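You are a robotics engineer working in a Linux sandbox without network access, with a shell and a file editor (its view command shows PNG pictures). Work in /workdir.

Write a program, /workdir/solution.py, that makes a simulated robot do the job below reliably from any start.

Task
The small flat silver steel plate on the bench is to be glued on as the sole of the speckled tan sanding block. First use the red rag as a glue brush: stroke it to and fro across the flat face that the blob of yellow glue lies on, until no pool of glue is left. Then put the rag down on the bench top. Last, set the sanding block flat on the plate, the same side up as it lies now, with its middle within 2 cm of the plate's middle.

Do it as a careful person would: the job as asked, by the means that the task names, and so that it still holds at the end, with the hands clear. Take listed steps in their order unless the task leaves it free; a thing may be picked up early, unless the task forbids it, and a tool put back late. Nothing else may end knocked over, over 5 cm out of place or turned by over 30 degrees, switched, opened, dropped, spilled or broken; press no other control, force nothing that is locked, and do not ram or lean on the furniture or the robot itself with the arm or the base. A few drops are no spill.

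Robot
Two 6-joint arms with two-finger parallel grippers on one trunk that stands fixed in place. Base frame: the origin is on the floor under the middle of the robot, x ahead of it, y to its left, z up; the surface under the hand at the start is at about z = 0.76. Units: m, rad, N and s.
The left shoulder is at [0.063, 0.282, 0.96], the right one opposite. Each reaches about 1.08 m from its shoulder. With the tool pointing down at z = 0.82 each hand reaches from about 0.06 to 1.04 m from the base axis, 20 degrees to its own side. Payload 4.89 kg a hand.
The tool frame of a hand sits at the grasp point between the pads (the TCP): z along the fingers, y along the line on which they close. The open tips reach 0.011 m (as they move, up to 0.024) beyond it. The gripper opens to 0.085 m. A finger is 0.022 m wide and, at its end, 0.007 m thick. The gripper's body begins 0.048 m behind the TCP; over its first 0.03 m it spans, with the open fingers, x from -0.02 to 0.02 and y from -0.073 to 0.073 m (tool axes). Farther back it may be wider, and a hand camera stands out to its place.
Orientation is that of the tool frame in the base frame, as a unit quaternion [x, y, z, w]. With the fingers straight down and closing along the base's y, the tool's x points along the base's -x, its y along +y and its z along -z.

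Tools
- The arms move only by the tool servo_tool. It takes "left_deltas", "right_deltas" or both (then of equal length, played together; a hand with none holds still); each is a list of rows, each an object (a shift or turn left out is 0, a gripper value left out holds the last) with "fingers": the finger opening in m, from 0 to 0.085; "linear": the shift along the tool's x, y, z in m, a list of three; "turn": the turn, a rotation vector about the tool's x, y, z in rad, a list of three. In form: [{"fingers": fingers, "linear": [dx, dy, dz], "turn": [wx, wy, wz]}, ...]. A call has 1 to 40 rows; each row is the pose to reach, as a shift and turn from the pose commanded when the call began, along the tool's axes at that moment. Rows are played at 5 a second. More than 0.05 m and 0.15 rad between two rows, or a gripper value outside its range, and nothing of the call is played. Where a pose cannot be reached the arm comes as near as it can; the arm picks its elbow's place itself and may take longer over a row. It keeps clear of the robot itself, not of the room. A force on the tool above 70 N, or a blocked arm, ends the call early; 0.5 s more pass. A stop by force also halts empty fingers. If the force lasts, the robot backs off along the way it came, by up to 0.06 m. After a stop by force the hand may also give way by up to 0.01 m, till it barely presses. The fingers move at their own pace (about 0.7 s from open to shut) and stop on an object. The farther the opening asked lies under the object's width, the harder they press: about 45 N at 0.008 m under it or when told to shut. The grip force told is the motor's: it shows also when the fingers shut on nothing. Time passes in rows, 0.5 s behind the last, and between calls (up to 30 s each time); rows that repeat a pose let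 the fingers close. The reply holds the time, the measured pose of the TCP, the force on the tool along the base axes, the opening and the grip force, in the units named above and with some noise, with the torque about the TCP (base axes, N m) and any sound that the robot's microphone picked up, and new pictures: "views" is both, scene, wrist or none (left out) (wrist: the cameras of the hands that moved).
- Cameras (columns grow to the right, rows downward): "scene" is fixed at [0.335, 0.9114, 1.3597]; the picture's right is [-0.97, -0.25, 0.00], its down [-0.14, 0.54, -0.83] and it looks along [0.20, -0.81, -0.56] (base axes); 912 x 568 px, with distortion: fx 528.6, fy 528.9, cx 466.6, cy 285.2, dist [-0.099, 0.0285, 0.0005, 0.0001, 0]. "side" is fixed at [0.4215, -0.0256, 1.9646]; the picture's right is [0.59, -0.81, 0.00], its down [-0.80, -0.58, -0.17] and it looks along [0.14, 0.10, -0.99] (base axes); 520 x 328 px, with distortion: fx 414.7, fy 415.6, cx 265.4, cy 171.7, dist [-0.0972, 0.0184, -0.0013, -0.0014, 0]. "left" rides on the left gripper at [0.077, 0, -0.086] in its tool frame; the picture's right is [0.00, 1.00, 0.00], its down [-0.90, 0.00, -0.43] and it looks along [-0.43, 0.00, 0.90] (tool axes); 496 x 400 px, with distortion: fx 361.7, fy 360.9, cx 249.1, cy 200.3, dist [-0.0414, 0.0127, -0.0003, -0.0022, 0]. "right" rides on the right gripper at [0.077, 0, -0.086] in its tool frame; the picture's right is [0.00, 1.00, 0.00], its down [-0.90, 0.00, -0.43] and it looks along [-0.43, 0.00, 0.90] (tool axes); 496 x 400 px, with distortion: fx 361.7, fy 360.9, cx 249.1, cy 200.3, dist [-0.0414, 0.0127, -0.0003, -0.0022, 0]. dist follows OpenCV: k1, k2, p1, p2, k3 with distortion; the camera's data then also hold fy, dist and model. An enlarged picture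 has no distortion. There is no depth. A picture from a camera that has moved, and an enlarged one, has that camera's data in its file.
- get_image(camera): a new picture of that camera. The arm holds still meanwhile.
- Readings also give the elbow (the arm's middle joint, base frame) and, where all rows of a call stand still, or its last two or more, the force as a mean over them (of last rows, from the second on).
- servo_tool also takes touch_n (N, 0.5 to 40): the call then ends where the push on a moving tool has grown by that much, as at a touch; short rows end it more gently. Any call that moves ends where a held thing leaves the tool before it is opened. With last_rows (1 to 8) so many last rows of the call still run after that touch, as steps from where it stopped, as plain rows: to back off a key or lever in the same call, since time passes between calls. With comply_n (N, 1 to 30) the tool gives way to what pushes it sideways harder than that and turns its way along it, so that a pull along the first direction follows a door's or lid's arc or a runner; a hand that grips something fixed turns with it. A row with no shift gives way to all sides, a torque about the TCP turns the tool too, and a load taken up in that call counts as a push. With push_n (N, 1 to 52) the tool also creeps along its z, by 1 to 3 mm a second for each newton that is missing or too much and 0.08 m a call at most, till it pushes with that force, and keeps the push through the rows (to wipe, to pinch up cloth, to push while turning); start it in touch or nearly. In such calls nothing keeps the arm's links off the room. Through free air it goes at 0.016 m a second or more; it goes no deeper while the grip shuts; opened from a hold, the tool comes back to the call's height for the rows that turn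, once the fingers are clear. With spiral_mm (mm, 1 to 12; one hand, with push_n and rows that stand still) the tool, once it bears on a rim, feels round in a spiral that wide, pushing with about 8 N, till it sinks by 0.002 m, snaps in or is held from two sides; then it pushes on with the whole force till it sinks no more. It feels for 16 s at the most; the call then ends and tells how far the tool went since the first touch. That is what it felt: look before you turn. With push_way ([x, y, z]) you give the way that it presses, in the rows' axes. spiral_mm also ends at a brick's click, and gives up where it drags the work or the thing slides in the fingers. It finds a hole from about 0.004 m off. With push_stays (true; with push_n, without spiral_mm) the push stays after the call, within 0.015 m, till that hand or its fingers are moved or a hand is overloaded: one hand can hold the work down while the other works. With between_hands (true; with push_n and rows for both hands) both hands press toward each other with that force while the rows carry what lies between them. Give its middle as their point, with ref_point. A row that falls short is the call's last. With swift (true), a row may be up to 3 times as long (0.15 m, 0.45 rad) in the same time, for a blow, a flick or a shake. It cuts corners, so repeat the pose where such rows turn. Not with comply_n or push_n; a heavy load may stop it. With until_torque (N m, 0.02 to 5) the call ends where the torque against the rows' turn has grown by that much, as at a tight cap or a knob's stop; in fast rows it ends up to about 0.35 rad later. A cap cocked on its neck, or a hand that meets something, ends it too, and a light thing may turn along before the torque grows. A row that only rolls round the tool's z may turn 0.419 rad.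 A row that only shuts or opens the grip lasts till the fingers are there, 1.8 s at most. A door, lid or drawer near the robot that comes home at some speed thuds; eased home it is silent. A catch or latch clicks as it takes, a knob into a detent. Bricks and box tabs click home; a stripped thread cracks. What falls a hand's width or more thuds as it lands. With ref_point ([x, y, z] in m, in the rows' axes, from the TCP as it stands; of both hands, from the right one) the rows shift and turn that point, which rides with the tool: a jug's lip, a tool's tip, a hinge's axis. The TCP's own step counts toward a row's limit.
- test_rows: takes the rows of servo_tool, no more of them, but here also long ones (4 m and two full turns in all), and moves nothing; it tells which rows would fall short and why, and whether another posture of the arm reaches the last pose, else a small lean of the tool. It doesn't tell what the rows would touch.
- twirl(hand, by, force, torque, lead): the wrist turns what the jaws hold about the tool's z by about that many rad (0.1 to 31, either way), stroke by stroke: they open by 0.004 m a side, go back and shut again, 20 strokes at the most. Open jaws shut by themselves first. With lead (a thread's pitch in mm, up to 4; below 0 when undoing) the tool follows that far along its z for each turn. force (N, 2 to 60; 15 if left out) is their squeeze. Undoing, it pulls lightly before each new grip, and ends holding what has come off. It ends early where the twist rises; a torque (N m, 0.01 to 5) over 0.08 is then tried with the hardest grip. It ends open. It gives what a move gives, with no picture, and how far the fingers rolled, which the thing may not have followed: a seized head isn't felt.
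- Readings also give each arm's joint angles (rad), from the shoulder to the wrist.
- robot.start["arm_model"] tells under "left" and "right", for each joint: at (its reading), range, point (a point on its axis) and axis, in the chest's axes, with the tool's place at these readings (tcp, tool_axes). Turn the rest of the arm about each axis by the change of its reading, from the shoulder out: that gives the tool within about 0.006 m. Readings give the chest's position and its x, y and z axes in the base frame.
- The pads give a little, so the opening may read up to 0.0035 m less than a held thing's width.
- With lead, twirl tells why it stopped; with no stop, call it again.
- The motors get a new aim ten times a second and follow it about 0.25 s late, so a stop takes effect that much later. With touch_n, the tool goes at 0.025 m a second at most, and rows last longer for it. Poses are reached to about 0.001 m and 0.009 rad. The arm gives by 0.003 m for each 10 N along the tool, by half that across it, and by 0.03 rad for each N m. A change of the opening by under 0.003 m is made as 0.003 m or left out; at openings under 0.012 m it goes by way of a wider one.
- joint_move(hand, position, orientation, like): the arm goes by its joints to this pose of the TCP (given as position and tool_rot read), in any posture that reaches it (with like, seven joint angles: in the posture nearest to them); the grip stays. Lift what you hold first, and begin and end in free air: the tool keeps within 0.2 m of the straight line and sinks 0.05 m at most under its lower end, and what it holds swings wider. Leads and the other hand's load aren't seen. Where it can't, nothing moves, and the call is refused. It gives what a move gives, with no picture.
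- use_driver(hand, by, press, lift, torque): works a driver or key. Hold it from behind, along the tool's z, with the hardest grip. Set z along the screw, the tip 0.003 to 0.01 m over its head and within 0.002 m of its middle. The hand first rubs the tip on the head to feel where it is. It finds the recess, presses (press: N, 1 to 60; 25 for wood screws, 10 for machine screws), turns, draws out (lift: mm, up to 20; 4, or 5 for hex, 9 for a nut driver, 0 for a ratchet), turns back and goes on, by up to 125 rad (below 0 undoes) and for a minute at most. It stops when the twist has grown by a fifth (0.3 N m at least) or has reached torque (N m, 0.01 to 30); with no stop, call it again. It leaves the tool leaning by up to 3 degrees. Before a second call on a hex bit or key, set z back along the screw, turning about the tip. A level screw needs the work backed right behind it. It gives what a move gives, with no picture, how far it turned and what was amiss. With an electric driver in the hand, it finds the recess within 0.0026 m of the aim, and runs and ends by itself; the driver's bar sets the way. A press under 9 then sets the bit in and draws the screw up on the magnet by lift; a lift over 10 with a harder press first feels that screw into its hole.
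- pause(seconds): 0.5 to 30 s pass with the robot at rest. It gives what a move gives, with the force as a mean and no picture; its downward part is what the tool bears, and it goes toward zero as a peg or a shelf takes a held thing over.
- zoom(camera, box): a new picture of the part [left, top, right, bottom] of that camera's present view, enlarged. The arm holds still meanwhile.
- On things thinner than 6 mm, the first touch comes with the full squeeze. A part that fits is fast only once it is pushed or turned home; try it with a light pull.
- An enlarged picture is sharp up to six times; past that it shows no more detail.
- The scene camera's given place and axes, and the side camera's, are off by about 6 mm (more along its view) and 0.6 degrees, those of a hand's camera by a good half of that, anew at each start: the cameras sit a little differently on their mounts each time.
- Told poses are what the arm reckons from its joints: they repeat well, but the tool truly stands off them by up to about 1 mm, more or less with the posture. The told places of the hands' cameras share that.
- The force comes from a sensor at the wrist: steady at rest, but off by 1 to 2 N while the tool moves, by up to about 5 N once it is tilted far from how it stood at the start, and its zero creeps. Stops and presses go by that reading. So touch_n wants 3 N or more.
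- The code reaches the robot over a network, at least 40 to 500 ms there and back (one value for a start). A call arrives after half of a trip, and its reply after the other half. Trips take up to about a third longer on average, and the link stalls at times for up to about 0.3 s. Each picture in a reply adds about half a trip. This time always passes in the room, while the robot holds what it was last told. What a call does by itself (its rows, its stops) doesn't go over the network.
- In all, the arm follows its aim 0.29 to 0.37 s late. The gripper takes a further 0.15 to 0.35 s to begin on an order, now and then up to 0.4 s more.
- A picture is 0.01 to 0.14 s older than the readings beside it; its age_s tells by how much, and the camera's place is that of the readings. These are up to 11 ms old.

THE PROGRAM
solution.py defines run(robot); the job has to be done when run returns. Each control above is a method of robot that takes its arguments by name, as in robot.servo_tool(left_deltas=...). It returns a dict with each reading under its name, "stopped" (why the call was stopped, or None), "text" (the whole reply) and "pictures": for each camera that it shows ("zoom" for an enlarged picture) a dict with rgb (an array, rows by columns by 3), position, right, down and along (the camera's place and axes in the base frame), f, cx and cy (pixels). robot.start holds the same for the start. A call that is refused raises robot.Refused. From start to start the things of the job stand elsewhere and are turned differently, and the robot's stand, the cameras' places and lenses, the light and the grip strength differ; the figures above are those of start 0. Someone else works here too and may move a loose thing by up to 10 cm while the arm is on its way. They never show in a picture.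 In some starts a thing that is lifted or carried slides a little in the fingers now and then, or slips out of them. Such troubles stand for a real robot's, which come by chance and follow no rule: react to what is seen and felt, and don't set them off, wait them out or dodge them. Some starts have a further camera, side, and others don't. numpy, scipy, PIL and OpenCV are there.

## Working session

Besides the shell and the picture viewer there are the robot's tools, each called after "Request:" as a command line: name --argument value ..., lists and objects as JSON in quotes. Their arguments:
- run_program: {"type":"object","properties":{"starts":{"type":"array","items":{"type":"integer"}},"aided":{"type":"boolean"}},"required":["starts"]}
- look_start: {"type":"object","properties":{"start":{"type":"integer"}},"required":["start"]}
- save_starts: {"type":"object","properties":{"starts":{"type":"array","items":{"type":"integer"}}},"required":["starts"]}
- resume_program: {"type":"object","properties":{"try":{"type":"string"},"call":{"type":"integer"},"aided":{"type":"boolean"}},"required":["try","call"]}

Start 0 reads:
t: 0.0
left_position: [0.6729, 0.2976, 1.041]
left_tool_rot: [0.0, 1.0, 0.0, 0.0]
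left_force: [0.0, 0.0, 0.0]
left_wrist_torque: [0.0, 0.0, 0.0]
left_opening: 0.0851
left_grasp_force: 0.0
left_joint angles: [-0.019, 0.304, 0.0, 1.478, 1.782, 1.571, -0.019]
left_elbow: [0.1881, 0.4149, 1.3649]
right_position: [0.7148, -0.2578, 0.9845]
right_tool_rot: [0.001, 1.0, 0.0, 0.0]
right_force: [0.0, 0.0, 0.0]
right_wrist_torque: [0.0, 0.0, 0.0]
right_opening: 0.0851
right_grasp_force: 0.1
right_joint angles: [0.044, 0.454, 0.0, 1.415, 1.869, 1.571, 0.044]
right_elbow: [0.2458, -0.4048, 1.3419]
chest position: [0.0002, 0.0, 0.9601]
chest axes: [[1.0, -0.0002, 0.0], [0.0002, 1.0, 0.0], [0.0, 0.0, 1.0]]
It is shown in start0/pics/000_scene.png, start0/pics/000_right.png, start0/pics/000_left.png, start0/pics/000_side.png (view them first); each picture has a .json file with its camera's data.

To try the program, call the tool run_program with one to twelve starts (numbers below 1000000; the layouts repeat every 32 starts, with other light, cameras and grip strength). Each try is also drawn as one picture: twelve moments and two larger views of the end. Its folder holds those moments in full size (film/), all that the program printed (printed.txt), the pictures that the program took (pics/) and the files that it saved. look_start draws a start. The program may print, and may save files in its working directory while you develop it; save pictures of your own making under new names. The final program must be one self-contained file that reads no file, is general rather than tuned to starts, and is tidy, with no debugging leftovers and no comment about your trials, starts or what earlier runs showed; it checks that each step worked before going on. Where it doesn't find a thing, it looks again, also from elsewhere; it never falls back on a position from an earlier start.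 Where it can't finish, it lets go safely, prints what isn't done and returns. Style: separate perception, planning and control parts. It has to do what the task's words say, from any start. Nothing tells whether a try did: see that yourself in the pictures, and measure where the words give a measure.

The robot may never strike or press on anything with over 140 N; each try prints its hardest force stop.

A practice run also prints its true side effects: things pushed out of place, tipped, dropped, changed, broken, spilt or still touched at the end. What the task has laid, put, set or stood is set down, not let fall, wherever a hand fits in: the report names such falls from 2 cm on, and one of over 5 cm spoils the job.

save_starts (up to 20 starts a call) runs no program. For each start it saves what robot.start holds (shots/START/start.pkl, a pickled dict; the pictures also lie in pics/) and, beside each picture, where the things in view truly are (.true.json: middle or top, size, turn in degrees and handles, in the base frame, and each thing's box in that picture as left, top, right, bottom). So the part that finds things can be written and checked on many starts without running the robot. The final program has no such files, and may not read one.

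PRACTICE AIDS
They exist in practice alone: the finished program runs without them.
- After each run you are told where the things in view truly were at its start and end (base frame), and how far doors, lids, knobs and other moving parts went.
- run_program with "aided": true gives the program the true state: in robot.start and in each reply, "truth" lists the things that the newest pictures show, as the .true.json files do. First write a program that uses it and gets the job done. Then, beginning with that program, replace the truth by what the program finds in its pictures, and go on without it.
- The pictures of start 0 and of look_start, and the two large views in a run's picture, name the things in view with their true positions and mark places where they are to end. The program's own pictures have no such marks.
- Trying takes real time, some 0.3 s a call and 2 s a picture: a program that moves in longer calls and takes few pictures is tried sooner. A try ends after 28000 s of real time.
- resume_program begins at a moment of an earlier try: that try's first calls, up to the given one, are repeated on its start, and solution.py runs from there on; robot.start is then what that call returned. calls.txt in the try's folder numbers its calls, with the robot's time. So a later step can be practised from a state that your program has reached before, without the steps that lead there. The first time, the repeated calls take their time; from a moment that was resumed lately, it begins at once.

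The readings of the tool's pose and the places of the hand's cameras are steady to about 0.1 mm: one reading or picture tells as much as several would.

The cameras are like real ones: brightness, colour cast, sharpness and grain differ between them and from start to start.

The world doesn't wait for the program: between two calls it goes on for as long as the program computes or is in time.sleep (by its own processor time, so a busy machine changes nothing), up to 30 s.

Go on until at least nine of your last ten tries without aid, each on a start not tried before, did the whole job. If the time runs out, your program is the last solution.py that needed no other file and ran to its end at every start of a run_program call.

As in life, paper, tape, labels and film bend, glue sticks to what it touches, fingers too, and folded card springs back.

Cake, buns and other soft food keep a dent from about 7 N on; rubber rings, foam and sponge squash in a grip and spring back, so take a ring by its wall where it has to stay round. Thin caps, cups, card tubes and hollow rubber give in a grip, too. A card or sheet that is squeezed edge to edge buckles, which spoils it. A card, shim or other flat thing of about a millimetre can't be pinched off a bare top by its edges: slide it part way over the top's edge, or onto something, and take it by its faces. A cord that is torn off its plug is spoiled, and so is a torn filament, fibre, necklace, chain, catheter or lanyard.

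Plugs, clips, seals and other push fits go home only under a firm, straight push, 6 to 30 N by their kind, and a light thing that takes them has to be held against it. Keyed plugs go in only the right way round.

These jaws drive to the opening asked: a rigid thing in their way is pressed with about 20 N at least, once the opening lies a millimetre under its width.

```bash
cd /workdir; ls -laR . | head -50; cat start0/pics/*.json; nproc; free -g; python3 -V; pip list 2>/dev/null
```

```text
.:
total 16
drwxr-xr-x  4 agent agent 4096 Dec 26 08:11 .
drwxr-xr-x 22 root  root  4096 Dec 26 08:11 ..
drwxr-xr-x  2 agent agent 4096 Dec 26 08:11 pics
drwxr-xr-x  3 agent agent 4096 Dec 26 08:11 start0

./pics:
total 8
drwxr-xr-x 2 agent agent 4096 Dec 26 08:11 .
drwxr-xr-x 4 agent agent 4096 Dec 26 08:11 ..

./start0:
total 12
drwxr-xr-x 3 agent agent 4096 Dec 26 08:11 .
drwxr-xr-x 4 agent agent 4096 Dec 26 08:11 ..
drwxr-xr-x 2 agent agent 4096 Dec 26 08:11 pics

./start0/pics:
total 1552
drwxr-xr-x 2 agent agent   4096 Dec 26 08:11 .
drwxr-xr-x 3 agent agent   4096 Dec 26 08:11 ..
-rw-r--r-- 1 agent agent    276 Jan  1  1970 000_left.json
-rw-r--r-- 1 agent agent 231566 Jan  1  1970 000_left.png
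-rw-r--r-- 1 agent agent    273 Jan  1  1970 000_right.json
-rw-r--r-- 1 agent agent 210569 Jan  1  1970 000_right.png
-rw-r--r-- 1 agent agent    274 Jan  1  1970 000_scene.json
-rw-r--r-- 1 agent agent 819866 Jan  1  1970 000_scene.png
-rw-r--r-- 1 agent agent    279 Jan  1  1970 000_side.json
-rw-r--r-- 1 agent agent 293488 Jan  1  1970 000_side.png
{"position": [0.5964, 0.2971, 1.1275], "right": [-0.0008, 1.0, -0.001], "down": [0.9036, 0.0011, 0.4285], "along": [0.4285, -0.0005, -0.9036], "f": 361.7, "cx": 249.1, "cy": 200.3, "fy": 360.9, "dist": [-0.0414, 0.0127, -0.0003, -0.0022, 0], "model": "radial", "age_s": 0.028}{"position": [0.6383, -0.2577, 1.0695], "right": [-0.0, 1.0, -0.0008], "down": [0.903, 0.0004, 0.4297], "along": [0.4297, -0.0008, -0.903], "f": 361.7, "cx": 249.1, "cy": 200.3, "fy": 360.9, "dist": [-0.0414, 0.0127, -0.0003, -0.0022, 0], "model": "radial", "age_s": 0.028}{"position": [0.335, 0.9114, 1.3597], "right": [-0.9693, -0.2459, 0.0], "down": [-0.1365, 0.5379, -0.8319], "along": [0.2046, -0.8063, -0.555], "f": 528.6, "cx": 466.6, "cy": 285.2, "fy": 528.9, "dist": [-0.099, 0.0285, 0.0005, 0.0001, 0], "model": "radial", "age_s": 0.067}{"position": [0.4215, -0.0256, 1.9646], "right": [0.5867, -0.8098, 0.0], "down": [-0.7982, -0.5783, -0.1683], "along": [0.1363, 0.0987, -0.9857], "f": 414.7, "cx": 265.4, "cy": 171.7, "fy": 415.6, "dist": [-0.0972, 0.0184, -0.0013, -0.0014, 0], "model": "radial", "age_s": 0.095}2
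               total        used        free      shared  buff/cache   available
Mem:               3           0           3           0           0           3
Swap:              0           0           0
Python 3.13.15
```

View /workdir/start0/pics/000_scene.png

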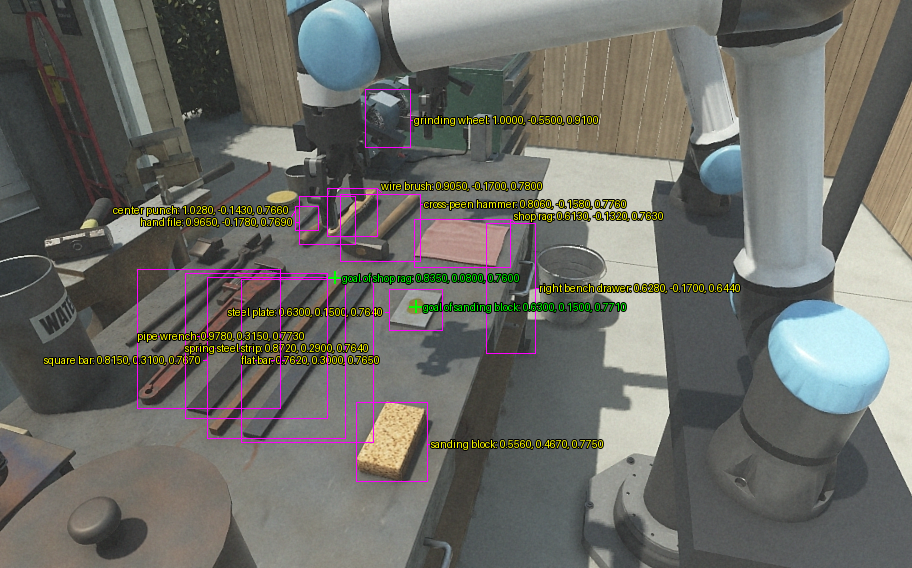

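View /workdir/start0/pics/000_right.png

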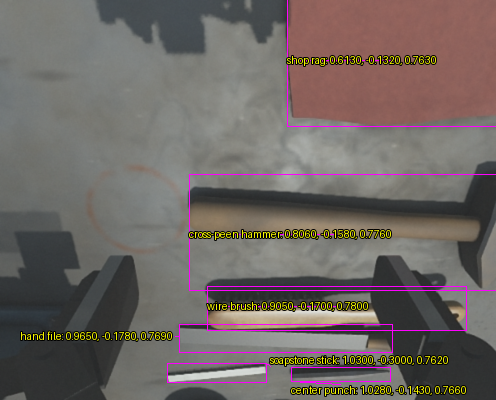

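View /workdir/start0/pics/000_left.png

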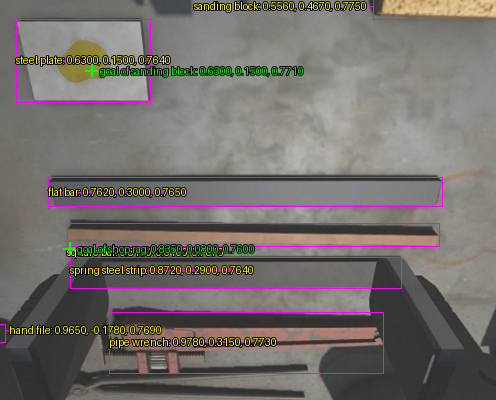

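View /workdir/start0/pics/000_side.png

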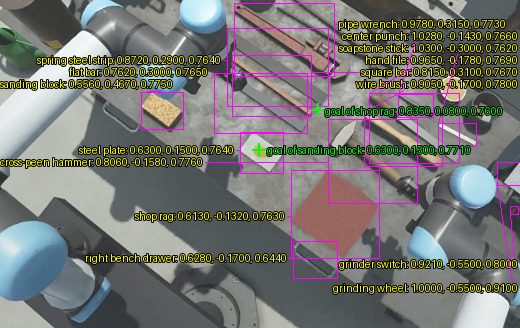

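Request:
save_starts --starts '[0,1,2,3,4,5,6,7,8,9,10,11,12,13,14,15,16,17,18,19]'

```text
shots/0: start.pkl, pics/000_scene.true.json, pics/000_right.true.json, pics/000_left.true.json, pics/000_side.true.json
shots/1: start.pkl, pics/000_scene.true.json, pics/000_right.true.json, pics/000_left.true.json, pics/000_side.true.json
shots/2: start.pkl, pics/000_scene.true.json, pics/000_right.true.json, pics/000_left.true.json, pics/000_side.true.json
shots/3: start.pkl, pics/000_scene.true.json, pics/000_right.true.json, pics/000_left.true.json, pics/000_side.true.json
shots/4: start.pkl, pics/000_scene.true.json, pics/000_right.true.json, pics/000_left.true.json, pics/000_side.true.json
shots/5: start.pkl, pics/000_scene.true.json, pics/000_right.true.json, pics/000_left.true.json, pics/000_side.true.json
shots/6: start.pkl, pics/000_scene.true.json, pics/000_right.true.json, pics/000_left.true.json, pics/000_side.true.json
shots/7: start.pkl, pics/000_scene.true.json, pics/000_right.true.json, pics/000_left.true.json, pics/000_side.true.json
shots/8: start.pkl, pics/000_scene.true.json, pics/000_right.true.json, pics/000_left.true.json, pics/000_side.true.json
shots/9: start.pkl, pics/000_scene.true.json, pics/000_right.true.json, pics/000_left.true.json, pics/000_side.true.json
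shots/10: start.pkl, pics/000_scene.true.json, pics/000_right.true.json, pics/000_left.true.json, pics/000_side.true.json
shots/11: start.pkl, pics/000_scene.true.json, pics/000_right.true.json, pics/000_left.true.json, pics/000_side.true.json
shots/12: start.pkl, pics/000_scene.true.json, pics/000_right.true.json, pics/000_left.true.json, pics/000_side.true.json
shots/13: start.pkl, pics/000_scene.true.json, pics/000_right.true.json, pics/000_left.true.json, pics/000_side.true.json
shots/14: start.pkl, pics/000_scene.true.json, pics/000_right.true.json, pics/000_left.true.json, pics/000_side.true.json
shots/15: start.pkl, pics/000_scene.true.json, pics/000_right.true.json, pics/000_left.true.json, pics/000_side.true.json
shots/16: start.pkl, pics/000_scene.true.json, pics/000_right.true.json, pics/000_left.true.json, pics/000_side.true.json
shots/17: start.pkl, pics/000_scene.true.json, pics/000_right.true.json, pics/000_left.true.json, pics/000_side.true.json
shots/18: start.pkl, pics/000_scene.true.json, pics/000_right.true.json, pics/000_left.true.json, pics/000_side.true.json
shots/19: start.pkl, pics/000_scene.true.json, pics/000_right.true.json, pics/000_left.true.json, pics/000_side.true.json
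```

```bash
cd /workdir; ls -R shots/0; cat shots/0/pics/000_scene.true.json; python3 -c "
import pickle
d=pickle.load(open('shots/0/start.pkl','rb'))
for k,v in d.items():
    if k=='pictures':
        for c,p in v.items(): print(c,{a:(b if a!='rgb' else b.shape) for a,b in p.items()})
    else: print(k,':',v)
import cv2,scipy,numpy,PIL;print(cv2.__version__,scipy.__version__,numpy.__version__,PIL.__version__)
"
```

```text
shots/0:
pics
start.pkl

shots/0/pics:
000_left.json
000_left.png
000_left.true.json
000_right.json
000_right.png
000_right.true.json
000_scene.json
000_scene.png
000_scene.true.json
000_side.json
000_side.png
000_side.true.json
{"time_s": 0.0, "things": [{"name": "shop rag", "centre": [0.613, -0.132, 0.763], "corners": [[0.705, -0.222, 0.765], [0.701, -0.037, 0.763], [0.515, -0.039, 0.763], [0.519, -0.225, 0.763]], "top_z": 0.765, "own_corners": [[0.515, -0.039, 0.763], [0.519, -0.225, 0.763], [0.705, -0.222, 0.765], [0.701, -0.037, 0.763]], "lies_open": 1.0, "box": [414, 219, 510, 267]}, {"name": "steel bench top", "top": [0.835, 0.08, 0.76], "size": [0.9, 0.69], "yaw": -90.0}, {"name": "sanding block", "centre": [0.556, 0.467, 0.775], "size": [0.11, 0.062, 0.03], "yaw": -90.0, "tilt": 0, "foot_top_z": [0.76, 0.79], "box": [356, 402, 427, 481]}, {"name": "steel plate", "centre": [0.63, 0.15, 0.764], "size": [0.11, 0.07, 0.008], "yaw": -90.0, "tilt": 0, "foot_top_z": [0.76, 0.768], "box": [389, 289, 442, 330]}, {"name": "wire brush", "centre": [0.905, -0.17, 0.78], "size": [0.266, 0.03, 0.04], "yaw": -88.0, "tilt": 0, "foot_top_z": [0.76, 0.8], "handles": [[0.902, -0.094, 0.793]], "box": [327, 188, 377, 236]}, {"name": "flat bar", "centre": [0.762, 0.3, 0.765], "size": [0.42, 0.03, 0.01], "yaw": -89.0, "tilt": 0, "foot_top_z": [0.76, 0.77], "handles":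 [[0.764, 0.149, 0.765]], "box": [241, 279, 373, 442]}, {"name": "square bar", "centre": [0.815, 0.31, 0.767], "size": [0.42, 0.014, 0.014], "yaw": -91.0, "tilt": 0, "foot_top_z": [0.76, 0.774], "handles": [[0.813, 0.159, 0.767]], "box": [207, 277, 345, 438]}, {"name": "cross-peen hammer", "centre": [0.806, -0.158, 0.776], "size": [0.316, 0.111, 0.038], "yaw": -93.0, "tilt": 1, "foot_top_z": [0.754, 0.799], "handles": [[0.799, -0.22, 0.775]], "box": [340, 194, 420, 261]}, {"name": "spring steel strip", "centre": [0.872, 0.29, 0.764], "size": [0.4, 0.04, 0.008], "yaw": -90.0, "tilt": 0, "foot_top_z": [0.76, 0.768], "handles": [[0.873, 0.146, 0.764]], "box": [185, 273, 327, 418]}, {"name": "hand file", "centre": [0.965, -0.178, 0.769], "size": [0.325, 0.026, 0.026], "yaw": -91.0, "tilt": 2, "foot_top_z": [0.75, 0.788], "handles": [[0.967, -0.071, 0.773]], "box": [299, 196, 355, 244]}, {"name": "right bench drawer", "centre": [0.628, -0.17, 0.644], "handles": [[0.454, -0.17, 0.66]], "moves": "slides", "axis": [-1.0, 0.0, 0.0], "now": 0.0, "shut_open": [0.0, 0.33], "box": [486, 223, 535, 353]}, {"name": "soapstone stick", "centre": [1.03, -0.3, 0.762], "size": [0.125, 0.012, 0.005], "yaw": -82.0, "tilt": 0, "foot_top_z": [0.76, 0.765]}, {"name": "center punch", "centre": [1.028, -0.143, 0.766], "size": [0.013, 0.013, 0.125], "yaw": 3.0, "tilt": 90, "foot_top_z": [0.758, 0.775], "box": [295, 206, 318, 230]}, {"name": "pipe wrench", "centre": [0.978, 0.315, 0.773], "size": [0.37, 0.083, 0.03], "yaw": -90.0, "tilt": 5, "foot_top_z": [0.752, 0.794], "handles": [[0.963, 0.19, 0.774]], "box": [137, 269, 280, 408]}, {"name": "grinder switch", "centre": [0.921, -0.55, 0.8], "handles": [[0.913, -0.55, 0.797]], "moves": "turns", "axis": [0.0, 1.0, 0.0], "pivot": [0.934, -0.55, 0.805],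 "now": -22.0, "shut_open": [-22.0, 22.0]}, {"name": "grinding wheel", "centre": [1.0, -0.55, 0.91], "moves": "turns", "axis": [0.0, -1.0, 0.0], "pivot": [1.0, -0.55, 0.91], "now": 0.0, "shut_open": [0.0, 360.0], "box": [365, 89, 410, 147]}]}stopped : None
text : t: 0.0
left_position: [0.6729, 0.2976, 1.041]
left_tool_rot: [0.0, 1.0, 0.0, 0.0]
left_force: [0.0, 0.0, 0.0]
left_wrist_torque: [0.0, 0.0, 0.0]
left_opening: 0.0851
left_grasp_force: 0.0
left_joint angles: [-0.019, 0.304, 0.0, 1.478, 1.782, 1.571, -0.019]
left_elbow: [0.1881, 0.4149, 1.3649]
right_position: [0.7148, -0.2578, 0.9845]
right_tool_rot: [0.001, 1.0, 0.0, 0.0]
right_force: [0.0, 0.0, 0.0]
right_wrist_torque: [0.0, 0.0, 0.0]
right_opening: 0.0851
right_grasp_force: 0.1
right_joint angles: [0.044, 0.454, 0.0, 1.415, 1.869, 1.571, 0.044]
right_elbow: [0.2458, -0.4048, 1.3419]
chest position: [0.0002, 0.0, 0.9601]
chest axes: [[1.0, -0.0002, 0.0], [0.0002, 1.0, 0.0], [0.0, 0.0, 1.0]]
t : 0.0
left_position : [0.6729, 0.2976, 1.041]
left_tool_rot : [0.0, 1.0, 0.0, 0.0]
left_force : [0.0, 0.0, 0.0]
left_wrist_torque : [0.0, 0.0, 0.0]
left_opening : 0.0851
left_grasp_force : 0.0
left_joint angles : [-0.019, 0.304, 0.0, 1.478, 1.782, 1.571, -0.019]
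left_elbow : [0.1881, 0.4149, 1.3649]
right_position : [0.7148, -0.2578, 0.9845]
right_tool_rot : [0.001, 1.0, 0.0, 0.0]
right_force : [0.0, 0.0, 0.0]
right_wrist_torque : [0.0, 0.0, 0.0]
right_opening : 0.0851
right_grasp_force : 0.1
right_joint angles : [0.044, 0.454, 0.0, 1.415, 1.869, 1.571, 0.044]
right_elbow : [0.2458, -0.4048, 1.3419]
chest position : [0.0002, 0.0, 0.9601]
chest axes : [[1.0, -0.0002, 0.0], [0.0002, 1.0, 0.0], [0.0, 0.0, 1.0]]
scene {'position': array([0.335 , 0.9114, 1.3597]), 'right': array([-0.9693, -0.2459,  0.    ]), 'down': array([-0.1365,  0.5379, -0.8319]), 'along': array([ 0.2046, -0.8063, -0.555 ]), 'f': 528.6, 'cx': 466.6, 'cy': 285.2, 'fy': 528.9, 'dist': array([-0.099 ,  0.0285,  0.0005,  0.0001,  0.    ]), 'model': 'radial', 'age_s': 0.067, 'rgb': (568, 912, 3)}
right {'position': array([ 0.6383, -0.2577,  1.0695]), 'right': array([-0.e+00,  1.e+00, -8.e-04]), 'down': array([9.030e-01, 4.000e-04, 4.297e-01]), 'along': array([ 4.297e-01, -8.000e-04, -9.030e-01]), 'f': 361.7, 'cx': 249.1, 'cy': 200.3, 'fy': 360.9, 'dist': array([-0.0414,  0.0127, -0.0003, -0.0022,  0.    ]), 'model': 'radial', 'age_s': 0.028, 'rgb': (400, 496, 3)}
left {'position': array([0.5964, 0.2971, 1.1275]), 'right': array([-8.e-04,  1.e+00, -1.e-03]), 'down': array([0.9036, 0.0011, 0.4285]), 'along': array([ 4.285e-01, -5.000e-04, -9.036e-01]), 'f': 361.7, 'cx': 249.1, 'cy': 200.3, 'fy': 360.9, 'dist': array([-0.0414,  0.0127, -0.0003, -0.0022,  0.    ]), 'model': 'radial', 'age_s': 0.028, 'rgb': (400, 496, 3)}
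side {'position': array([ 0.4215, -0.0256,  1.9646]), 'right': array([ 0.5867, -0.8098,  0.    ]), 'down': array([-0.7982, -0.5783, -0.1683]), 'along': array([ 0.1363,  0.0987, -0.9857]), 'f': 414.7, 'cx': 265.4, 'cy': 171.7, 'fy': 415.6, 'dist': array([-0.0972,  0.0184, -0.0013, -0.0014,  0.    ]), 'model': 'radial', 'age_s': 0.095, 'rgb': (328, 520, 3)}
arm_model : {'left': {'at': [-0.01955, 0.30421, 0.0, 1.47829, 1.78163, 1.57027, -0.01955], 'range': [[-2.96706, 2.96706], [-1.65806, 1.95477], [0.0, 0.0], [0.03491, 2.86234], [-1.15192, 4.76475], [-2.96706, 2.96706], [-3.05433, 3.05433]], 'point': [[0.06, 0.42, 0.0], [0.0627, 0.282, 0.0], [0.0627, 0.282, 0.0], [0.1874, 0.4155, 0.4055], [0.5706, 0.423, 0.3231], [0.5731, 0.296, 0.3231], [0.673, 0.2979, 0.223]], 'axis': [[0.0, 0.0, -1.0], [-0.0196, 0.9998, 0.0], [0.0, 0.0, 0.0], [-0.0196, 0.9998, 0.0], [0.0196, -0.9998, 0.0], [0.9998, 0.0196, -0.0009], [0.0009, 0.0005, 1.0]], 'slides': [False, False, False, False, False, False, False], 'tcp': [0.6729, 0.2979, 0.081], 'tool_axes': [[-1.0, -0.0001, 0.0009], [-0.0001, 1.0, -0.0005], [-0.0009, -0.0005, -1.0]]}, 'right': {'at': [0.04328, 0.45396, 0.0, 1.41546, 1.86995, 1.57132, 0.04398], 'range': [[-2.96706, 2.96706], [-1.65806, 1.95477], [0.0, 0.0], [0.03491, 2.86234], [-1.15192, 4.76475], [-2.96706, 2.96706], [-3.05433, 3.05433]], 'point': [[0.06, -0.42, 0.0], [0.054, -0.2821, 0.0], [0.054, -0.2821, 0.0], [0.2459, -0.405, 0.3819], [0.6202, -0.3888, 0.2666], [0.6147, -0.2619, 0.2666], [0.7147, -0.2576, 0.1667]], 'axis': [[0.0, 0.0, 1.0], [-0.0432, 0.9991, 0.0], [0.0, 0.0, 0.0], [-0.0432, 0.9991, 0.0], [0.0432, -0.9991, 0.0], [-0.9991, -0.0432, -0.0004], [0.0004, -0.0004, -1.0]], 'slides': [False, False, False, False, False, False, False], 'tcp': [0.7147, -0.2577, 0.0246], 'tool_axes':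 [[-1.0, 0.0007, -0.0004], [0.0007, 1.0, -0.0004], [0.0004, -0.0004, -1.0]]}}
4.12.0 1.16.1 2.3.5 12.3.0
```

Request:
save_starts --starts '[20,21,22,23,24,25,26,27,28,29,30,31]'

```text
shots/20: start.pkl, pics/000_scene.true.json, pics/000_right.true.json, pics/000_left.true.json, pics/000_side.true.json
shots/21: start.pkl, pics/000_scene.true.json, pics/000_right.true.json, pics/000_left.true.json, pics/000_side.true.json
shots/22: start.pkl, pics/000_scene.true.json, pics/000_right.true.json, pics/000_left.true.json, pics/000_side.true.json
shots/23: start.pkl, pics/000_scene.true.json, pics/000_right.true.json, pics/000_left.true.json, pics/000_side.true.json
shots/24: start.pkl, pics/000_scene.true.json, pics/000_right.true.json, pics/000_left.true.json, pics/000_side.true.json
shots/25: start.pkl, pics/000_scene.true.json, pics/000_right.true.json, pics/000_left.true.json, pics/000_side.true.json
shots/26: start.pkl, pics/000_scene.true.json, pics/000_right.true.json, pics/000_left.true.json, pics/000_side.true.json
shots/27: start.pkl, pics/000_scene.true.json, pics/000_right.true.json, pics/000_left.true.json, pics/000_side.true.json
shots/28: start.pkl, pics/000_scene.true.json, pics/000_right.true.json, pics/000_left.true.json, pics/000_side.true.json
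shots/29: start.pkl, pics/000_scene.true.json, pics/000_right.true.json, pics/000_left.true.json, pics/000_side.true.json
shots/30: start.pkl, pics/000_scene.true.json, pics/000_right.true.json, pics/000_left.true.json, pics/000_side.true.json
shots/31: start.pkl, pics/000_scene.true.json, pics/000_right.true.json, pics/000_left.true.json, pics/000_side.true.json
```

```bash
cd /workdir; cat > summ.py <<'E'
import pickle,json,glob,sys,os
for s in sorted(int(x) for x in os.listdir('shots')):
    d=pickle.load(open(f'shots/{s}/start.pkl','rb'))
    th={}
    for f in glob.glob(f'shots/{s}/pics/*.true.json'):
        for t in json.load(open(f))['things']: th[t['name']]=t
    def g(n):
        t=th.get(n)
        if not t: return None
        return (t.get('centre',t.get('top')),t.get('size'),t.get('yaw'))
    print(s,list(d['pictures']),d['pictures']['scene']['position'],d['pictures']['scene']['rgb'].shape,d['pictures']['left']['rgb'].shape,d['left_position'],d['right_position'],d['chest position'])
    for n in ['sanding block','steel plate','steel bench top']: print('    ',n,g(n))
    print('     rag',th['shop rag']['centre'],th['shop rag']['corners'],th['shop rag']['top_z'])
    print('     ',[n for n in th if n not in ('sanding block','steel plate','steel bench top','shop rag')])
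E
python3 summ.py
```

```text
0 ['scene', 'right', 'left', 'side'] [0.335  0.9114 1.3597] (568, 912, 3) (400, 496, 3) [0.6729, 0.2976, 1.041] [0.7148, -0.2578, 0.9845] [0.0002, 0.0, 0.9601]
     sanding block ([0.556, 0.467, 0.775], [0.11, 0.062, 0.03], -90.0)
     steel plate ([0.63, 0.15, 0.764], [0.11, 0.07, 0.008], -90.0)
     steel bench top ([0.835, 0.08, 0.76], [0.9, 0.69], -90.0)
     rag [0.613, -0.132, 0.763] [[0.705, -0.222, 0.765], [0.701, -0.037, 0.763], [0.515, -0.039, 0.763], [0.519, -0.225, 0.763]] 0.765
      ['wire brush', 'flat bar', 'square bar', 'cross-peen hammer', 'spring steel strip', 'hand file', 'right bench drawer', 'soapstone stick', 'center punch', 'pipe wrench', 'grinder switch', 'grinding wheel']
1 ['scene', 'right', 'left', 'side'] [0.1644 1.0514 1.1648] (568, 912, 3) (400, 496, 3) [0.5617, 0.3998, 1.0581] [0.5535, -0.0877, 1.0553] [-0.0001, -0.0002, 0.9599]
     sanding block ([0.497, 0.613, 0.775], [0.11, 0.062, 0.03], -90.0)
     steel plate ([0.58, 0.25, 0.764], [0.11, 0.07, 0.008], -90.0)
     steel bench top ([0.785, 0.18, 0.76], [0.9, 0.69], -90.0)
     rag [0.563, -0.032, 0.763] [[0.655, -0.122, 0.765], [0.651, 0.063, 0.763], [0.465, 0.061, 0.763], [0.469, -0.125, 0.763]] 0.765
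      ['flat bar', 'square bar', 'cross-peen hammer', 'spring steel strip', 'wire brush', 'right bench drawer']
2 ['scene', 'right', 'left', 'side'] [0.01   1.2386 1.446 ] (568, 912, 3) (400, 496, 3) [0.6059, 0.4844, 1.022] [0.5579, -0.0524, 0.9884] [-0.0001, -0.0, 0.96]
     sanding block ([0.585, 0.594, 0.775], [0.11, 0.062, 0.03], -90.0)
     steel plate ([0.63, 0.25, 0.764], [0.11, 0.07, 0.008], -90.0)
     steel bench top ([0.835, 0.18, 0.76], [0.9, 0.69], -90.0)
     rag [0.613, -0.032, 0.763] [[0.705, -0.122, 0.765], [0.701, 0.063, 0.763], [0.515, 0.061, 0.763], [0.519, -0.125, 0.763]] 0.765
      ['flat bar', 'square bar', 'cross-peen hammer', 'right bench drawer', 'spring steel strip', 'wire brush', 'left bench drawer']
3 ['scene', 'right', 'left', 'side'] [0.8569 1.0322 1.3325] (568, 912, 3) (400, 496, 3) [0.5866, 0.4383, 1.0471] [0.5485, -0.1163, 0.99] [0.0, -0.0, 0.9599]
     sanding block ([0.47, 0.445, 0.775], [0.11, 0.062, 0.03], -90.0)
     steel plate ([0.598, 0.192, 0.764], [0.11, 0.07, 0.008], -140.0)
     steel bench top ([0.785, 0.13, 0.76], [0.9, 0.69], -90.0)
     rag [0.563, -0.082, 0.763] [[0.655, -0.172, 0.765], [0.651, 0.013, 0.763], [0.465, 0.011, 0.763], [0.469, -0.175, 0.763]] 0.765
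      ['cross-peen hammer', 'flat bar', 'square bar', 'wire brush', 'spring steel strip', 'hand file', 'pipe wrench', 'steel lid']
4 ['scene', 'right', 'left', 'side'] [0.1207 0.9075 1.2741] (568, 912, 3) (400, 496, 3) [0.549, 0.2528, 1.0533] [0.5669, -0.2016, 1.0152] [0.0001, -0.0, 0.96]
     sanding block ([0.473, 0.305, 0.775], [0.11, 0.062, 0.03], -90.0)
     steel plate ([0.593, 0.185, 0.764], [0.11, 0.07, 0.008], -17.0)
     steel bench top ([0.785, 0.13, 0.76], [0.9, 0.69], -90.0)
     rag [0.563, -0.082, 0.763] [[0.655, -0.172, 0.765], [0.651, 0.013, 0.763], [0.465, 0.011, 0.763], [0.469, -0.175, 0.763]] 0.765
      ['flat bar', 'cross-peen hammer', 'wire brush', 'square bar', 'right bench drawer', 'spring steel strip', 'hand file']
5 ['scene', 'right', 'left', 'side'] [-0.0462  0.768   1.2673] (568, 912, 3) (400, 496, 3) [0.552, 0.4427, 1.0632] [0.5421, -0.1428, 1.0139] [0.0001, -0.0, 0.9599]
     sanding block ([0.535, 0.501, 0.775], [0.11, 0.062, 0.03], -90.0)
     steel plate ([0.593, 0.207, 0.764], [0.11, 0.07, 0.008], 175.0)
     steel bench top ([0.785, 0.13, 0.76], [0.9, 0.69], -90.0)
     rag [0.563, -0.082, 0.763] [[0.655, -0.172, 0.765], [0.651, 0.013, 0.763], [0.465, 0.011, 0.763], [0.469, -0.175, 0.763]] 0.765
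      ['flat bar', 'cross-peen hammer', 'safety goggles', 'right bench drawer', 'square bar', 'wire brush', 'tape measure', 'spring steel strip', 'steel lid', 'hand file']
6 ['scene', 'right', 'left', 'side'] [ 1.226  -0.869   1.3163] (568, 912, 3) (400, 496, 3) [0.6787, 0.4206, 1.0466] [0.6022, -0.1036, 1.0603] [0.0001, 0.0001, 0.9599]
     sanding block ([0.669, 0.532, 0.775], [0.11, 0.062, 0.03], -90.0)
     steel plate ([0.63, 0.25, 0.764], [0.11, 0.07, 0.008], -90.0)
     steel bench top ([0.835, 0.18, 0.76], [0.9, 0.69], -90.0)
     rag [0.613, -0.032, 0.763] [[0.705, -0.122, 0.765], [0.701, 0.063, 0.763], [0.515, 0.061, 0.763], [0.519, -0.125, 0.763]] 0.765
      ['flat bar', 'square bar', 'spring steel strip', 'cross-peen hammer', 'pipe wrench', 'wire brush', 'wrench nut']
7 ['scene', 'right', 'left', 'side'] [0.1213 1.3125 1.1528] (568, 912, 3) (400, 496, 3) [0.5558, 0.3532, 0.9741] [0.6497, -0.1561, 0.9813] [-0.0, -0.0001, 0.9599]
     sanding block ([0.553, 0.483, 0.775], [0.11, 0.062, 0.03], -90.0)
     steel plate ([0.58, 0.15, 0.764], [0.11, 0.07, 0.008], -90.0)
     steel bench top ([0.785, 0.08, 0.76], [0.9, 0.69], -90.0)
     rag [0.563, -0.132, 0.763] [[0.655, -0.222, 0.765], [0.651, -0.037, 0.763], [0.465, -0.039, 0.763], [0.469, -0.225, 0.763]] 0.765
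      ['cross-peen hammer', 'flat bar', 'wire brush', 'square bar', 'hand file', 'spring steel strip', 'right bench drawer', 'center punch', 'left bench drawer', 'pipe wrench', 'soapstone stick']
8 ['scene', 'right', 'left', 'side'] [0.0178 0.7638 1.1885] (568, 912, 3) (400, 496, 3) [0.5374, 0.1606, 1.0461] [0.5215, -0.2052, 1.0145] [0.0, -0.0001, 0.9603]
     sanding block ([0.681, 0.322, 0.775], [0.11, 0.062, 0.03], -90.0)
     steel plate ([0.63, 0.15, 0.764], [0.11, 0.07, 0.008], -90.0)
     steel bench top ([0.835, 0.08, 0.76], [0.9, 0.69], -90.0)
     rag [0.613, -0.132, 0.763] [[0.705, -0.222, 0.765], [0.701, -0.037, 0.763], [0.515, -0.039, 0.763], [0.519, -0.225, 0.763]] 0.765
      ['safety goggles', 'flat bar', 'right bench drawer', 'cross-peen hammer', 'tape measure', 'square bar', 'wire brush']
9 ['scene', 'right', 'left', 'side'] [0.2369 0.9894 1.1561] (568, 912, 3) (400, 496, 3) [0.6687, 0.3074, 1.0093] [0.6974, -0.242, 1.0126] [0.0001, -0.0001, 0.96]
     sanding block ([0.613, 0.324, 0.775], [0.11, 0.062, 0.03], -90.0)
     steel plate ([0.617, 0.195, 0.764], [0.11, 0.07, 0.008], -172.0)
     steel bench top ([0.835, 0.13, 0.76], [0.9, 0.69], -90.0)
     rag [0.613, -0.082, 0.763] [[0.705, -0.172, 0.765], [0.701, 0.013, 0.763], [0.515, 0.011, 0.763], [0.519, -0.175, 0.763]] 0.765
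      ['flat bar', 'square bar', 'spring steel strip', 'wire brush', 'cross-peen hammer', 'pipe wrench', 'right bench drawer', 'hand file', 'grinder switch', 'grinding wheel', 'wrench nut', 'wrench jaw']
10 ['scene', 'right', 'left', 'side'] [1.6876 0.5592 1.299 ] (568, 912, 3) (400, 496, 3) [0.4783, 0.3804, 1.0689] [0.5521, -0.0969, 1.0091] [-0.0, 0.0, 0.9599]
     sanding block ([0.579, 0.543, 0.775], [0.11, 0.062, 0.03], -90.0)
     steel plate ([0.63, 0.25, 0.764], [0.11, 0.07, 0.008], -90.0)
     steel bench top ([0.835, 0.18, 0.76], [0.9, 0.69], -90.0)
     rag [0.613, -0.032, 0.763] [[0.705, -0.122, 0.765], [0.701, 0.063, 0.763], [0.515, 0.061, 0.763], [0.519, -0.125, 0.763]] 0.765
      ['right bench drawer', 'cross-peen hammer', 'flat bar', 'wire brush']
11 ['scene', 'right', 'left', 'side'] [1.6027 0.5912 1.3066] (568, 912, 3) (400, 496, 3) [0.6858, 0.4218, 1.0448] [0.5511, -0.1019, 1.074] [-0.0001, 0.0001, 0.9601]
     sanding block ([0.541, 0.52, 0.775], [0.11, 0.062, 0.03], -90.0)
     steel plate ([0.616, 0.209, 0.764], [0.11, 0.07, 0.008], -148.0)
     steel bench top ([0.835, 0.13, 0.76], [0.9, 0.69], -90.0)
     rag [0.613, -0.082, 0.763] [[0.705, -0.172, 0.765], [0.701, 0.013, 0.763], [0.515, 0.011, 0.763], [0.519, -0.175, 0.763]] 0.765
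      ['flat bar', 'square bar', 'spring steel strip', 'pipe wrench', 'cross-peen hammer', 'right bench drawer']
12 ['scene', 'right', 'left', 'side'] [0.3634 0.9618 1.2055] (568, 912, 3) (400, 496, 3) [0.6924, 0.3936, 0.9833] [0.6915, -0.2751, 0.9827] [-0.0, 0.0001, 0.9601]
     sanding block ([0.605, 0.371, 0.775], [0.11, 0.062, 0.03], -90.0)
     steel plate ([0.673, 0.164, 0.764], [0.11, 0.07, 0.008], 170.0)
     steel bench top ([0.885, 0.08, 0.76], [0.9, 0.69], -90.0)
     rag [0.663, -0.132, 0.763] [[0.755, -0.222, 0.765], [0.751, -0.037, 0.763], [0.565, -0.039, 0.763], [0.569, -0.225, 0.763]] 0.765
      ['flat bar', 'square bar', 'spring steel strip', 'wire brush', 'cross-peen hammer', 'right bench drawer', 'left bench drawer', 'pipe wrench', 'hand file', 'grinder switch', 'oil quench can', 'soapstone stick']
13 ['scene', 'right', 'left', 'side'] [1.7789 0.2045 1.3302] (568, 912, 3) (400, 496, 3) [0.7051, 0.265, 0.9672] [0.6212, -0.2621, 1.024] [0.0, -0.0, 0.9599]
     sanding block ([0.605, 0.319, 0.775], [0.11, 0.062, 0.03], -90.0)
     steel plate ([0.668, 0.141, 0.764], [0.11, 0.07, 0.008], -137.0)
     steel bench top ([0.885, 0.08, 0.76], [0.9, 0.69], -90.0)
     rag [0.663, -0.132, 0.763] [[0.755, -0.222, 0.765], [0.751, -0.037, 0.763], [0.565, -0.039, 0.763], [0.569, -0.225, 0.763]] 0.765
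      ['flat bar', 'square bar', 'spring steel strip', 'pipe wrench', 'cross-peen hammer', 'right bench drawer', 'wrench nut', 'wrench jaw', 'wire brush']
14 ['scene', 'right', 'left', 'side'] [ 1.4535 -0.7044  1.2961] (568, 912, 3) (400, 496, 3) [0.4589, 0.4153, 1.0648] [0.5583, -0.0494, 0.9961] [0.0001, 0.0002, 0.96]
     sanding block ([0.569, 0.635, 0.775], [0.11, 0.062, 0.03], -90.0)
     steel plate ([0.63, 0.25, 0.764], [0.11, 0.07, 0.008], -90.0)
     steel bench top ([0.835, 0.18, 0.76], [0.9, 0.69], -90.0)
     rag [0.613, -0.032, 0.763] [[0.705, -0.122, 0.765], [0.701, 0.063, 0.763], [0.515, 0.061, 0.763], [0.519, -0.125, 0.763]] 0.765
      ['cross-peen hammer', 'right bench drawer', 'wire brush', 'flat bar']
15 ['scene', 'right', 'left', 'side'] [ 0.1843 -0.8232  1.2801] (568, 912, 3) (400, 496, 3) [0.5067, 0.2404, 1.0322] [0.6321, -0.2277, 1.0096] [-0.0, -0.0, 0.9601]
     sanding block ([0.656, 0.39, 0.775], [0.11, 0.062, 0.03], -90.0)
     steel plate ([0.623, 0.185, 0.764], [0.11, 0.07, 0.008], 78.0)
     steel bench top ([0.835, 0.13, 0.76], [0.9, 0.69], -90.0)
     rag [0.613, -0.082, 0.763] [[0.705, -0.172, 0.765], [0.701, 0.013, 0.763], [0.515, 0.011, 0.763], [0.519, -0.175, 0.763]] 0.765
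      ['wire brush', 'cross-peen hammer', 'right bench drawer', 'flat bar', 'square bar', 'hand file', 'grinder switch']
16 ['scene', 'right', 'left', 'side'] [ 0.9738 -0.9463  1.3032] (568, 912, 3) (400, 496, 3) [0.5657, 0.3714, 1.0159] [0.5206, -0.2076, 1.0242] [-0.0001, 0.0, 0.9599]
     sanding block ([0.691, 0.383, 0.775], [0.11, 0.062, 0.03], -90.0)
     steel plate ([0.68, 0.25, 0.764], [0.11, 0.07, 0.008], -90.0)
     steel bench top ([0.885, 0.18, 0.76], [0.9, 0.69], -90.0)
     rag [0.663, -0.032, 0.763] [[0.755, -0.122, 0.765], [0.751, 0.063, 0.763], [0.565, 0.061, 0.763], [0.569, -0.125, 0.763]] 0.765
      ['flat bar', 'square bar', 'right bench drawer', 'spring steel strip']
17 ['scene', 'right', 'left', 'side'] [1.8009 0.2744 1.3764] (568, 912, 3) (400, 496, 3) [0.4877, 0.3438, 0.9973] [0.557, -0.0647, 1.0651] [0.0, -0.0001, 0.9601]
     sanding block ([0.607, 0.614, 0.775], [0.11, 0.062, 0.03], -90.0)
     steel plate ([0.627, 0.262, 0.764], [0.11, 0.07, 0.008], -148.0)
     steel bench top ([0.835, 0.18, 0.76], [0.9, 0.69], -90.0)
     rag [0.613, -0.032, 0.763] [[0.705, -0.122, 0.765], [0.701, 0.063, 0.763], [0.515, 0.061, 0.763], [0.519, -0.125, 0.763]] 0.765
      ['flat bar', 'cross-peen hammer', 'square bar', 'right bench drawer']
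18 ['scene', 'right', 'left', 'side'] [0.0242 1.2555 1.3335] (568, 912, 3) (400, 496, 3) [0.6663, 0.3471, 0.9825] [0.6293, -0.1884, 1.0283] [0.0, 0.0001, 0.96]
     sanding block ([0.502, 0.409, 0.775], [0.11, 0.062, 0.03], -90.0)
     steel plate ([0.58, 0.2, 0.764], [0.11, 0.07, 0.008], -90.0)
     steel bench top ([0.785, 0.13, 0.76], [0.9, 0.69], -90.0)
     rag [0.563, -0.082, 0.763] [[0.655, -0.172, 0.765], [0.651, 0.013, 0.763], [0.465, 0.011, 0.763], [0.469, -0.175, 0.763]] 0.765
      ['flat bar', 'square bar', 'spring steel strip', 'pipe wrench', 'wire brush', 'cross-peen hammer', 'wrench nut', 'wrench jaw', 'right bench drawer', 'hand file', 'box jaw tongs', 'soapstone stick']
19 ['scene', 'right', 'left', 'side'] [ 1.8095 -0.0216  1.1845] (568, 912, 3) (400, 496, 3) [0.5806, 0.2364, 1.0337] [0.626, -0.2775, 0.9915] [-0.0, -0.0, 0.96]
     sanding block ([0.572, 0.311, 0.775], [0.11, 0.062, 0.03], -90.0)
     steel plate ([0.633, 0.139, 0.764], [0.11, 0.07, 0.008], -172.0)
     steel bench top ([0.835, 0.08, 0.76], [0.9, 0.69], -90.0)
     rag [0.613, -0.132, 0.763] [[0.705, -0.222, 0.765], [0.701, -0.037, 0.763], [0.515, -0.039, 0.763], [0.519, -0.225, 0.763]] 0.765
      ['flat bar', 'wire brush', 'square bar', 'cross-peen hammer', 'spring steel strip', 'hand file']
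20 ['scene', 'right', 'left', 'side'] [ 1.5499 -0.6545  1.2422] (568, 912, 3) (400, 496, 3) [0.5062, 0.3291, 0.9923] [0.612, -0.1827, 1.0599] [0.0002, 0.0001, 0.96]
     sanding block ([0.649, 0.373, 0.775], [0.11, 0.062, 0.03], -90.0)
     steel plate ([0.63, 0.25, 0.764], [0.11, 0.07, 0.008], -90.0)
     steel bench top ([0.835, 0.18, 0.76], [0.9, 0.69], -90.0)
     rag [0.613, -0.032, 0.763] [[0.705, -0.122, 0.765], [0.701, 0.063, 0.763], [0.515, 0.061, 0.763], [0.519, -0.125, 0.763]] 0.765
      ['flat bar', 'square bar', 'wire brush', 'cross-peen hammer', 'right bench drawer', 'spring steel strip']
21 ['scene', 'right', 'left', 'side'] [ 1.9007 -0.005   1.2745] (568, 912, 3) (400, 496, 3) [0.5875, 0.2978, 1.0713] [0.623, -0.1377, 1.0635] [0.0002, 0.0, 0.96]
     sanding block ([0.695, 0.513, 0.775], [0.11, 0.062, 0.03], -90.0)
     steel plate ([0.676, 0.166, 0.764], [0.11, 0.07, 0.008], 25.0)
     steel bench top ([0.885, 0.08, 0.76], [0.9, 0.69], -90.0)
     rag [0.663, -0.132, 0.763] [[0.755, -0.222, 0.765], [0.751, -0.037, 0.763], [0.565, -0.039, 0.763], [0.569, -0.225, 0.763]] 0.765
      ['flat bar', 'cross-peen hammer', 'square bar', 'right bench drawer', 'wire brush']
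22 ['scene', 'right', 'left', 'side'] [1.7799 0.15   1.3341] (568, 912, 3) (400, 496, 3) [0.4578, 0.3792, 0.9846] [0.5455, -0.1297, 0.9981] [0.0, 0.0, 0.96]
     sanding block ([0.558, 0.546, 0.775], [0.11, 0.062, 0.03], -90.0)
     steel plate ([0.68, 0.25, 0.764], [0.11, 0.07, 0.008], -90.0)
     steel bench top ([0.885, 0.18, 0.76], [0.9, 0.69], -90.0)
     rag [0.663, -0.032, 0.763] [[0.755, -0.122, 0.765], [0.751, 0.063, 0.763], [0.565, 0.061, 0.763], [0.569, -0.125, 0.763]] 0.765
      ['right bench drawer', 'flat bar', 'cross-peen hammer']
23 ['scene', 'right', 'left', 'side'] [ 1.8717 -0.084   1.106 ] (568, 912, 3) (400, 496, 3) [0.5625, 0.3768, 1.0586] [0.5537, -0.0875, 1.0251] [-0.0, -0.0001, 0.9599]
     sanding block ([0.589, 0.585, 0.775], [0.11, 0.062, 0.03], -90.0)
     steel plate ([0.63, 0.2, 0.764], [0.11, 0.07, 0.008], -90.0)
     steel bench top ([0.835, 0.13, 0.76], [0.9, 0.69], -90.0)
     rag [0.613, -0.082, 0.763] [[0.705, -0.172, 0.765], [0.701, 0.013, 0.763], [0.515, 0.011, 0.763], [0.519, -0.175, 0.763]] 0.765
      ['flat bar', 'cross-peen hammer', 'square bar', 'right bench drawer', 'spring steel strip', 'wire brush']
24 ['scene', 'right', 'left', 'side'] [1.8708 0.751  1.4441] (568, 912, 3) (400, 496, 3) [0.5548, 0.3202, 0.9741] [0.5398, -0.1524, 0.9701] [-0.0001, 0.0, 0.9598]
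     sanding block ([0.534, 0.349, 0.775], [0.11, 0.062, 0.03], -90.0)
     steel plate ([0.63, 0.2, 0.764], [0.11, 0.07, 0.008], -90.0)
     steel bench top ([0.835, 0.13, 0.76], [0.9, 0.69], -90.0)
     rag [0.613, -0.082, 0.763] [[0.705, -0.172, 0.765], [0.701, 0.013, 0.763], [0.515, 0.011, 0.763], [0.519, -0.175, 0.763]] 0.765
      ['flat bar', 'square bar', 'right bench drawer', 'cross-peen hammer', 'spring steel strip', 'wire brush']
25 ['scene', 'right', 'left', 'side'] [2.2067 0.0924 1.1747] (568, 912, 3) (400, 496, 3) [0.5068, 0.3384, 1.0737] [0.6765, -0.2479, 1.0057] [-0.0002, 0.0002, 0.9598]
     sanding block ([0.649, 0.472, 0.775], [0.11, 0.062, 0.03], -90.0)
     steel plate ([0.614, 0.156, 0.764], [0.11, 0.07, 0.008], 129.0)
     steel bench top ([0.835, 0.08, 0.76], [0.9, 0.69], -90.0)
     rag [0.613, -0.132, 0.763] [[0.705, -0.222, 0.765], [0.701, -0.037, 0.763], [0.515, -0.039, 0.763], [0.519, -0.225, 0.763]] 0.765
      ['wire brush', 'cross-peen hammer', 'right bench drawer', 'hand file', 'flat bar', 'soapstone stick', 'center punch', 'square bar']
26 ['scene', 'right', 'left', 'side'] [ 1.6289 -0.5968  1.2423] (568, 912, 3) (400, 496, 3) [0.6534, 0.3774, 1.0106] [0.6357, -0.205, 0.9729] [0.0, -0.0, 0.9602]
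     sanding block ([0.694, 0.443, 0.775], [0.11, 0.062, 0.03], -90.0)
     steel plate ([0.619, 0.194, 0.764], [0.11, 0.07, 0.008], -78.0)
     steel bench top ([0.835, 0.13, 0.76], [0.9, 0.69], -90.0)
     rag [0.613, -0.082, 0.763] [[0.705, -0.172, 0.765], [0.701, 0.013, 0.763], [0.515, 0.011, 0.763], [0.519, -0.175, 0.763]] 0.765
      ['flat bar', 'square bar', 'spring steel strip', 'wire brush', 'cross-peen hammer', 'pipe wrench', 'hand file', 'wrench nut', 'soapstone stick']
27 ['scene', 'right', 'left', 'side'] [0.1836 0.8383 1.3376] (568, 912, 3) (400, 496, 3) [0.6069, 0.2025, 1.0511] [0.5959, -0.2733, 1.0279] [-0.0, 0.0001, 0.96]
     sanding block ([0.519, 0.189, 0.775], [0.11, 0.062, 0.03], -90.0)
     steel plate ([0.63, 0.15, 0.764], [0.11, 0.07, 0.008], -90.0)
     steel bench top ([0.835, 0.08, 0.76], [0.9, 0.69], -90.0)
     rag [0.613, -0.132, 0.763] [[0.705, -0.222, 0.765], [0.701, -0.037, 0.763], [0.515, -0.039, 0.763], [0.519, -0.225, 0.763]] 0.765
      ['flat bar', 'square bar', 'right bench drawer', 'cross-peen hammer', 'spring steel strip', 'wire brush']
28 ['scene', 'right', 'left', 'side'] [1.8819 0.2323 1.1055] (568, 912, 3) (400, 496, 3) [0.6289, 0.4769, 1.0625] [0.5542, -0.0839, 1.0517] [-0.0001, -0.0001, 0.9599]
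     sanding block ([0.659, 0.533, 0.775], [0.11, 0.062, 0.03], -90.0)
     steel plate ([0.63, 0.25, 0.764], [0.11, 0.07, 0.008], -90.0)
     steel bench top ([0.835, 0.18, 0.76], [0.9, 0.69], -90.0)
     rag [0.613, -0.032, 0.763] [[0.705, -0.122, 0.765], [0.701, 0.063, 0.763], [0.515, 0.061, 0.763], [0.519, -0.125, 0.763]] 0.765
      ['flat bar', 'square bar', 'spring steel strip', 'cross-peen hammer', 'right bench drawer', 'wire brush']
29 ['scene', 'right', 'left', 'side'] [1.7377 0.2658 1.3616] (568, 912, 3) (400, 496, 3) [0.6711, 0.4096, 1.0728] [0.5814, -0.1775, 0.9764] [-0.0002, -0.0, 0.9599]
     sanding block ([0.567, 0.313, 0.775], [0.11, 0.062, 0.03], -90.0)
     steel plate ([0.694, 0.194, 0.764], [0.11, 0.07, 0.008], -66.0)
     steel bench top ([0.885, 0.13, 0.76], [0.9, 0.69], -90.0)
     rag [0.663, -0.082, 0.763] [[0.755, -0.172, 0.765], [0.751, 0.013, 0.763], [0.565, 0.011, 0.763], [0.569, -0.175, 0.763]] 0.765
      ['flat bar', 'right bench drawer', 'square bar', 'cross-peen hammer', 'spring steel strip', 'wire brush']
30 ['scene', 'right', 'left', 'side'] [0.3547 1.0219 1.1347] (568, 912, 3) (400, 496, 3) [0.5997, 0.2574, 0.996] [0.6142, -0.1601, 1.0738] [-0.0, 0.0, 0.96]
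     sanding block ([0.607, 0.326, 0.775], [0.11, 0.062, 0.03], -90.0)
     steel plate ([0.566, 0.152, 0.764], [0.11, 0.07, 0.008], -41.0)
     steel bench top ([0.785, 0.08, 0.76], [0.9, 0.69], -90.0)
     rag [0.563, -0.132, 0.763] [[0.655, -0.222, 0.765], [0.651, -0.037, 0.763], [0.465, -0.039, 0.763], [0.469, -0.225, 0.763]] 0.765
      ['flat bar', 'square bar', 'spring steel strip', 'cross-peen hammer', 'wire brush', 'pipe wrench', 'wrench nut', 'wrench jaw', 'hand file', 'right bench drawer']
31 ['scene', 'right', 'left', 'side'] [1.7644 0.4216 1.1974] (568, 912, 3) (400, 496, 3) [0.5625, 0.2668, 1.0522] [0.5418, -0.1445, 1.0697] [0.0001, 0.0, 0.9598]
     sanding block ([0.578, 0.512, 0.775], [0.11, 0.062, 0.03], -90.0)
     steel plate ([0.68, 0.2, 0.764], [0.11, 0.07, 0.008], -90.0)
     steel bench top ([0.885, 0.13, 0.76], [0.9, 0.69], -90.0)
     rag [0.663, -0.082, 0.763] [[0.755, -0.172, 0.765], [0.751, 0.013, 0.763], [0.565, 0.011, 0.763], [0.569, -0.175, 0.763]] 0.765
      ['flat bar', 'square bar', 'right bench drawer']
```

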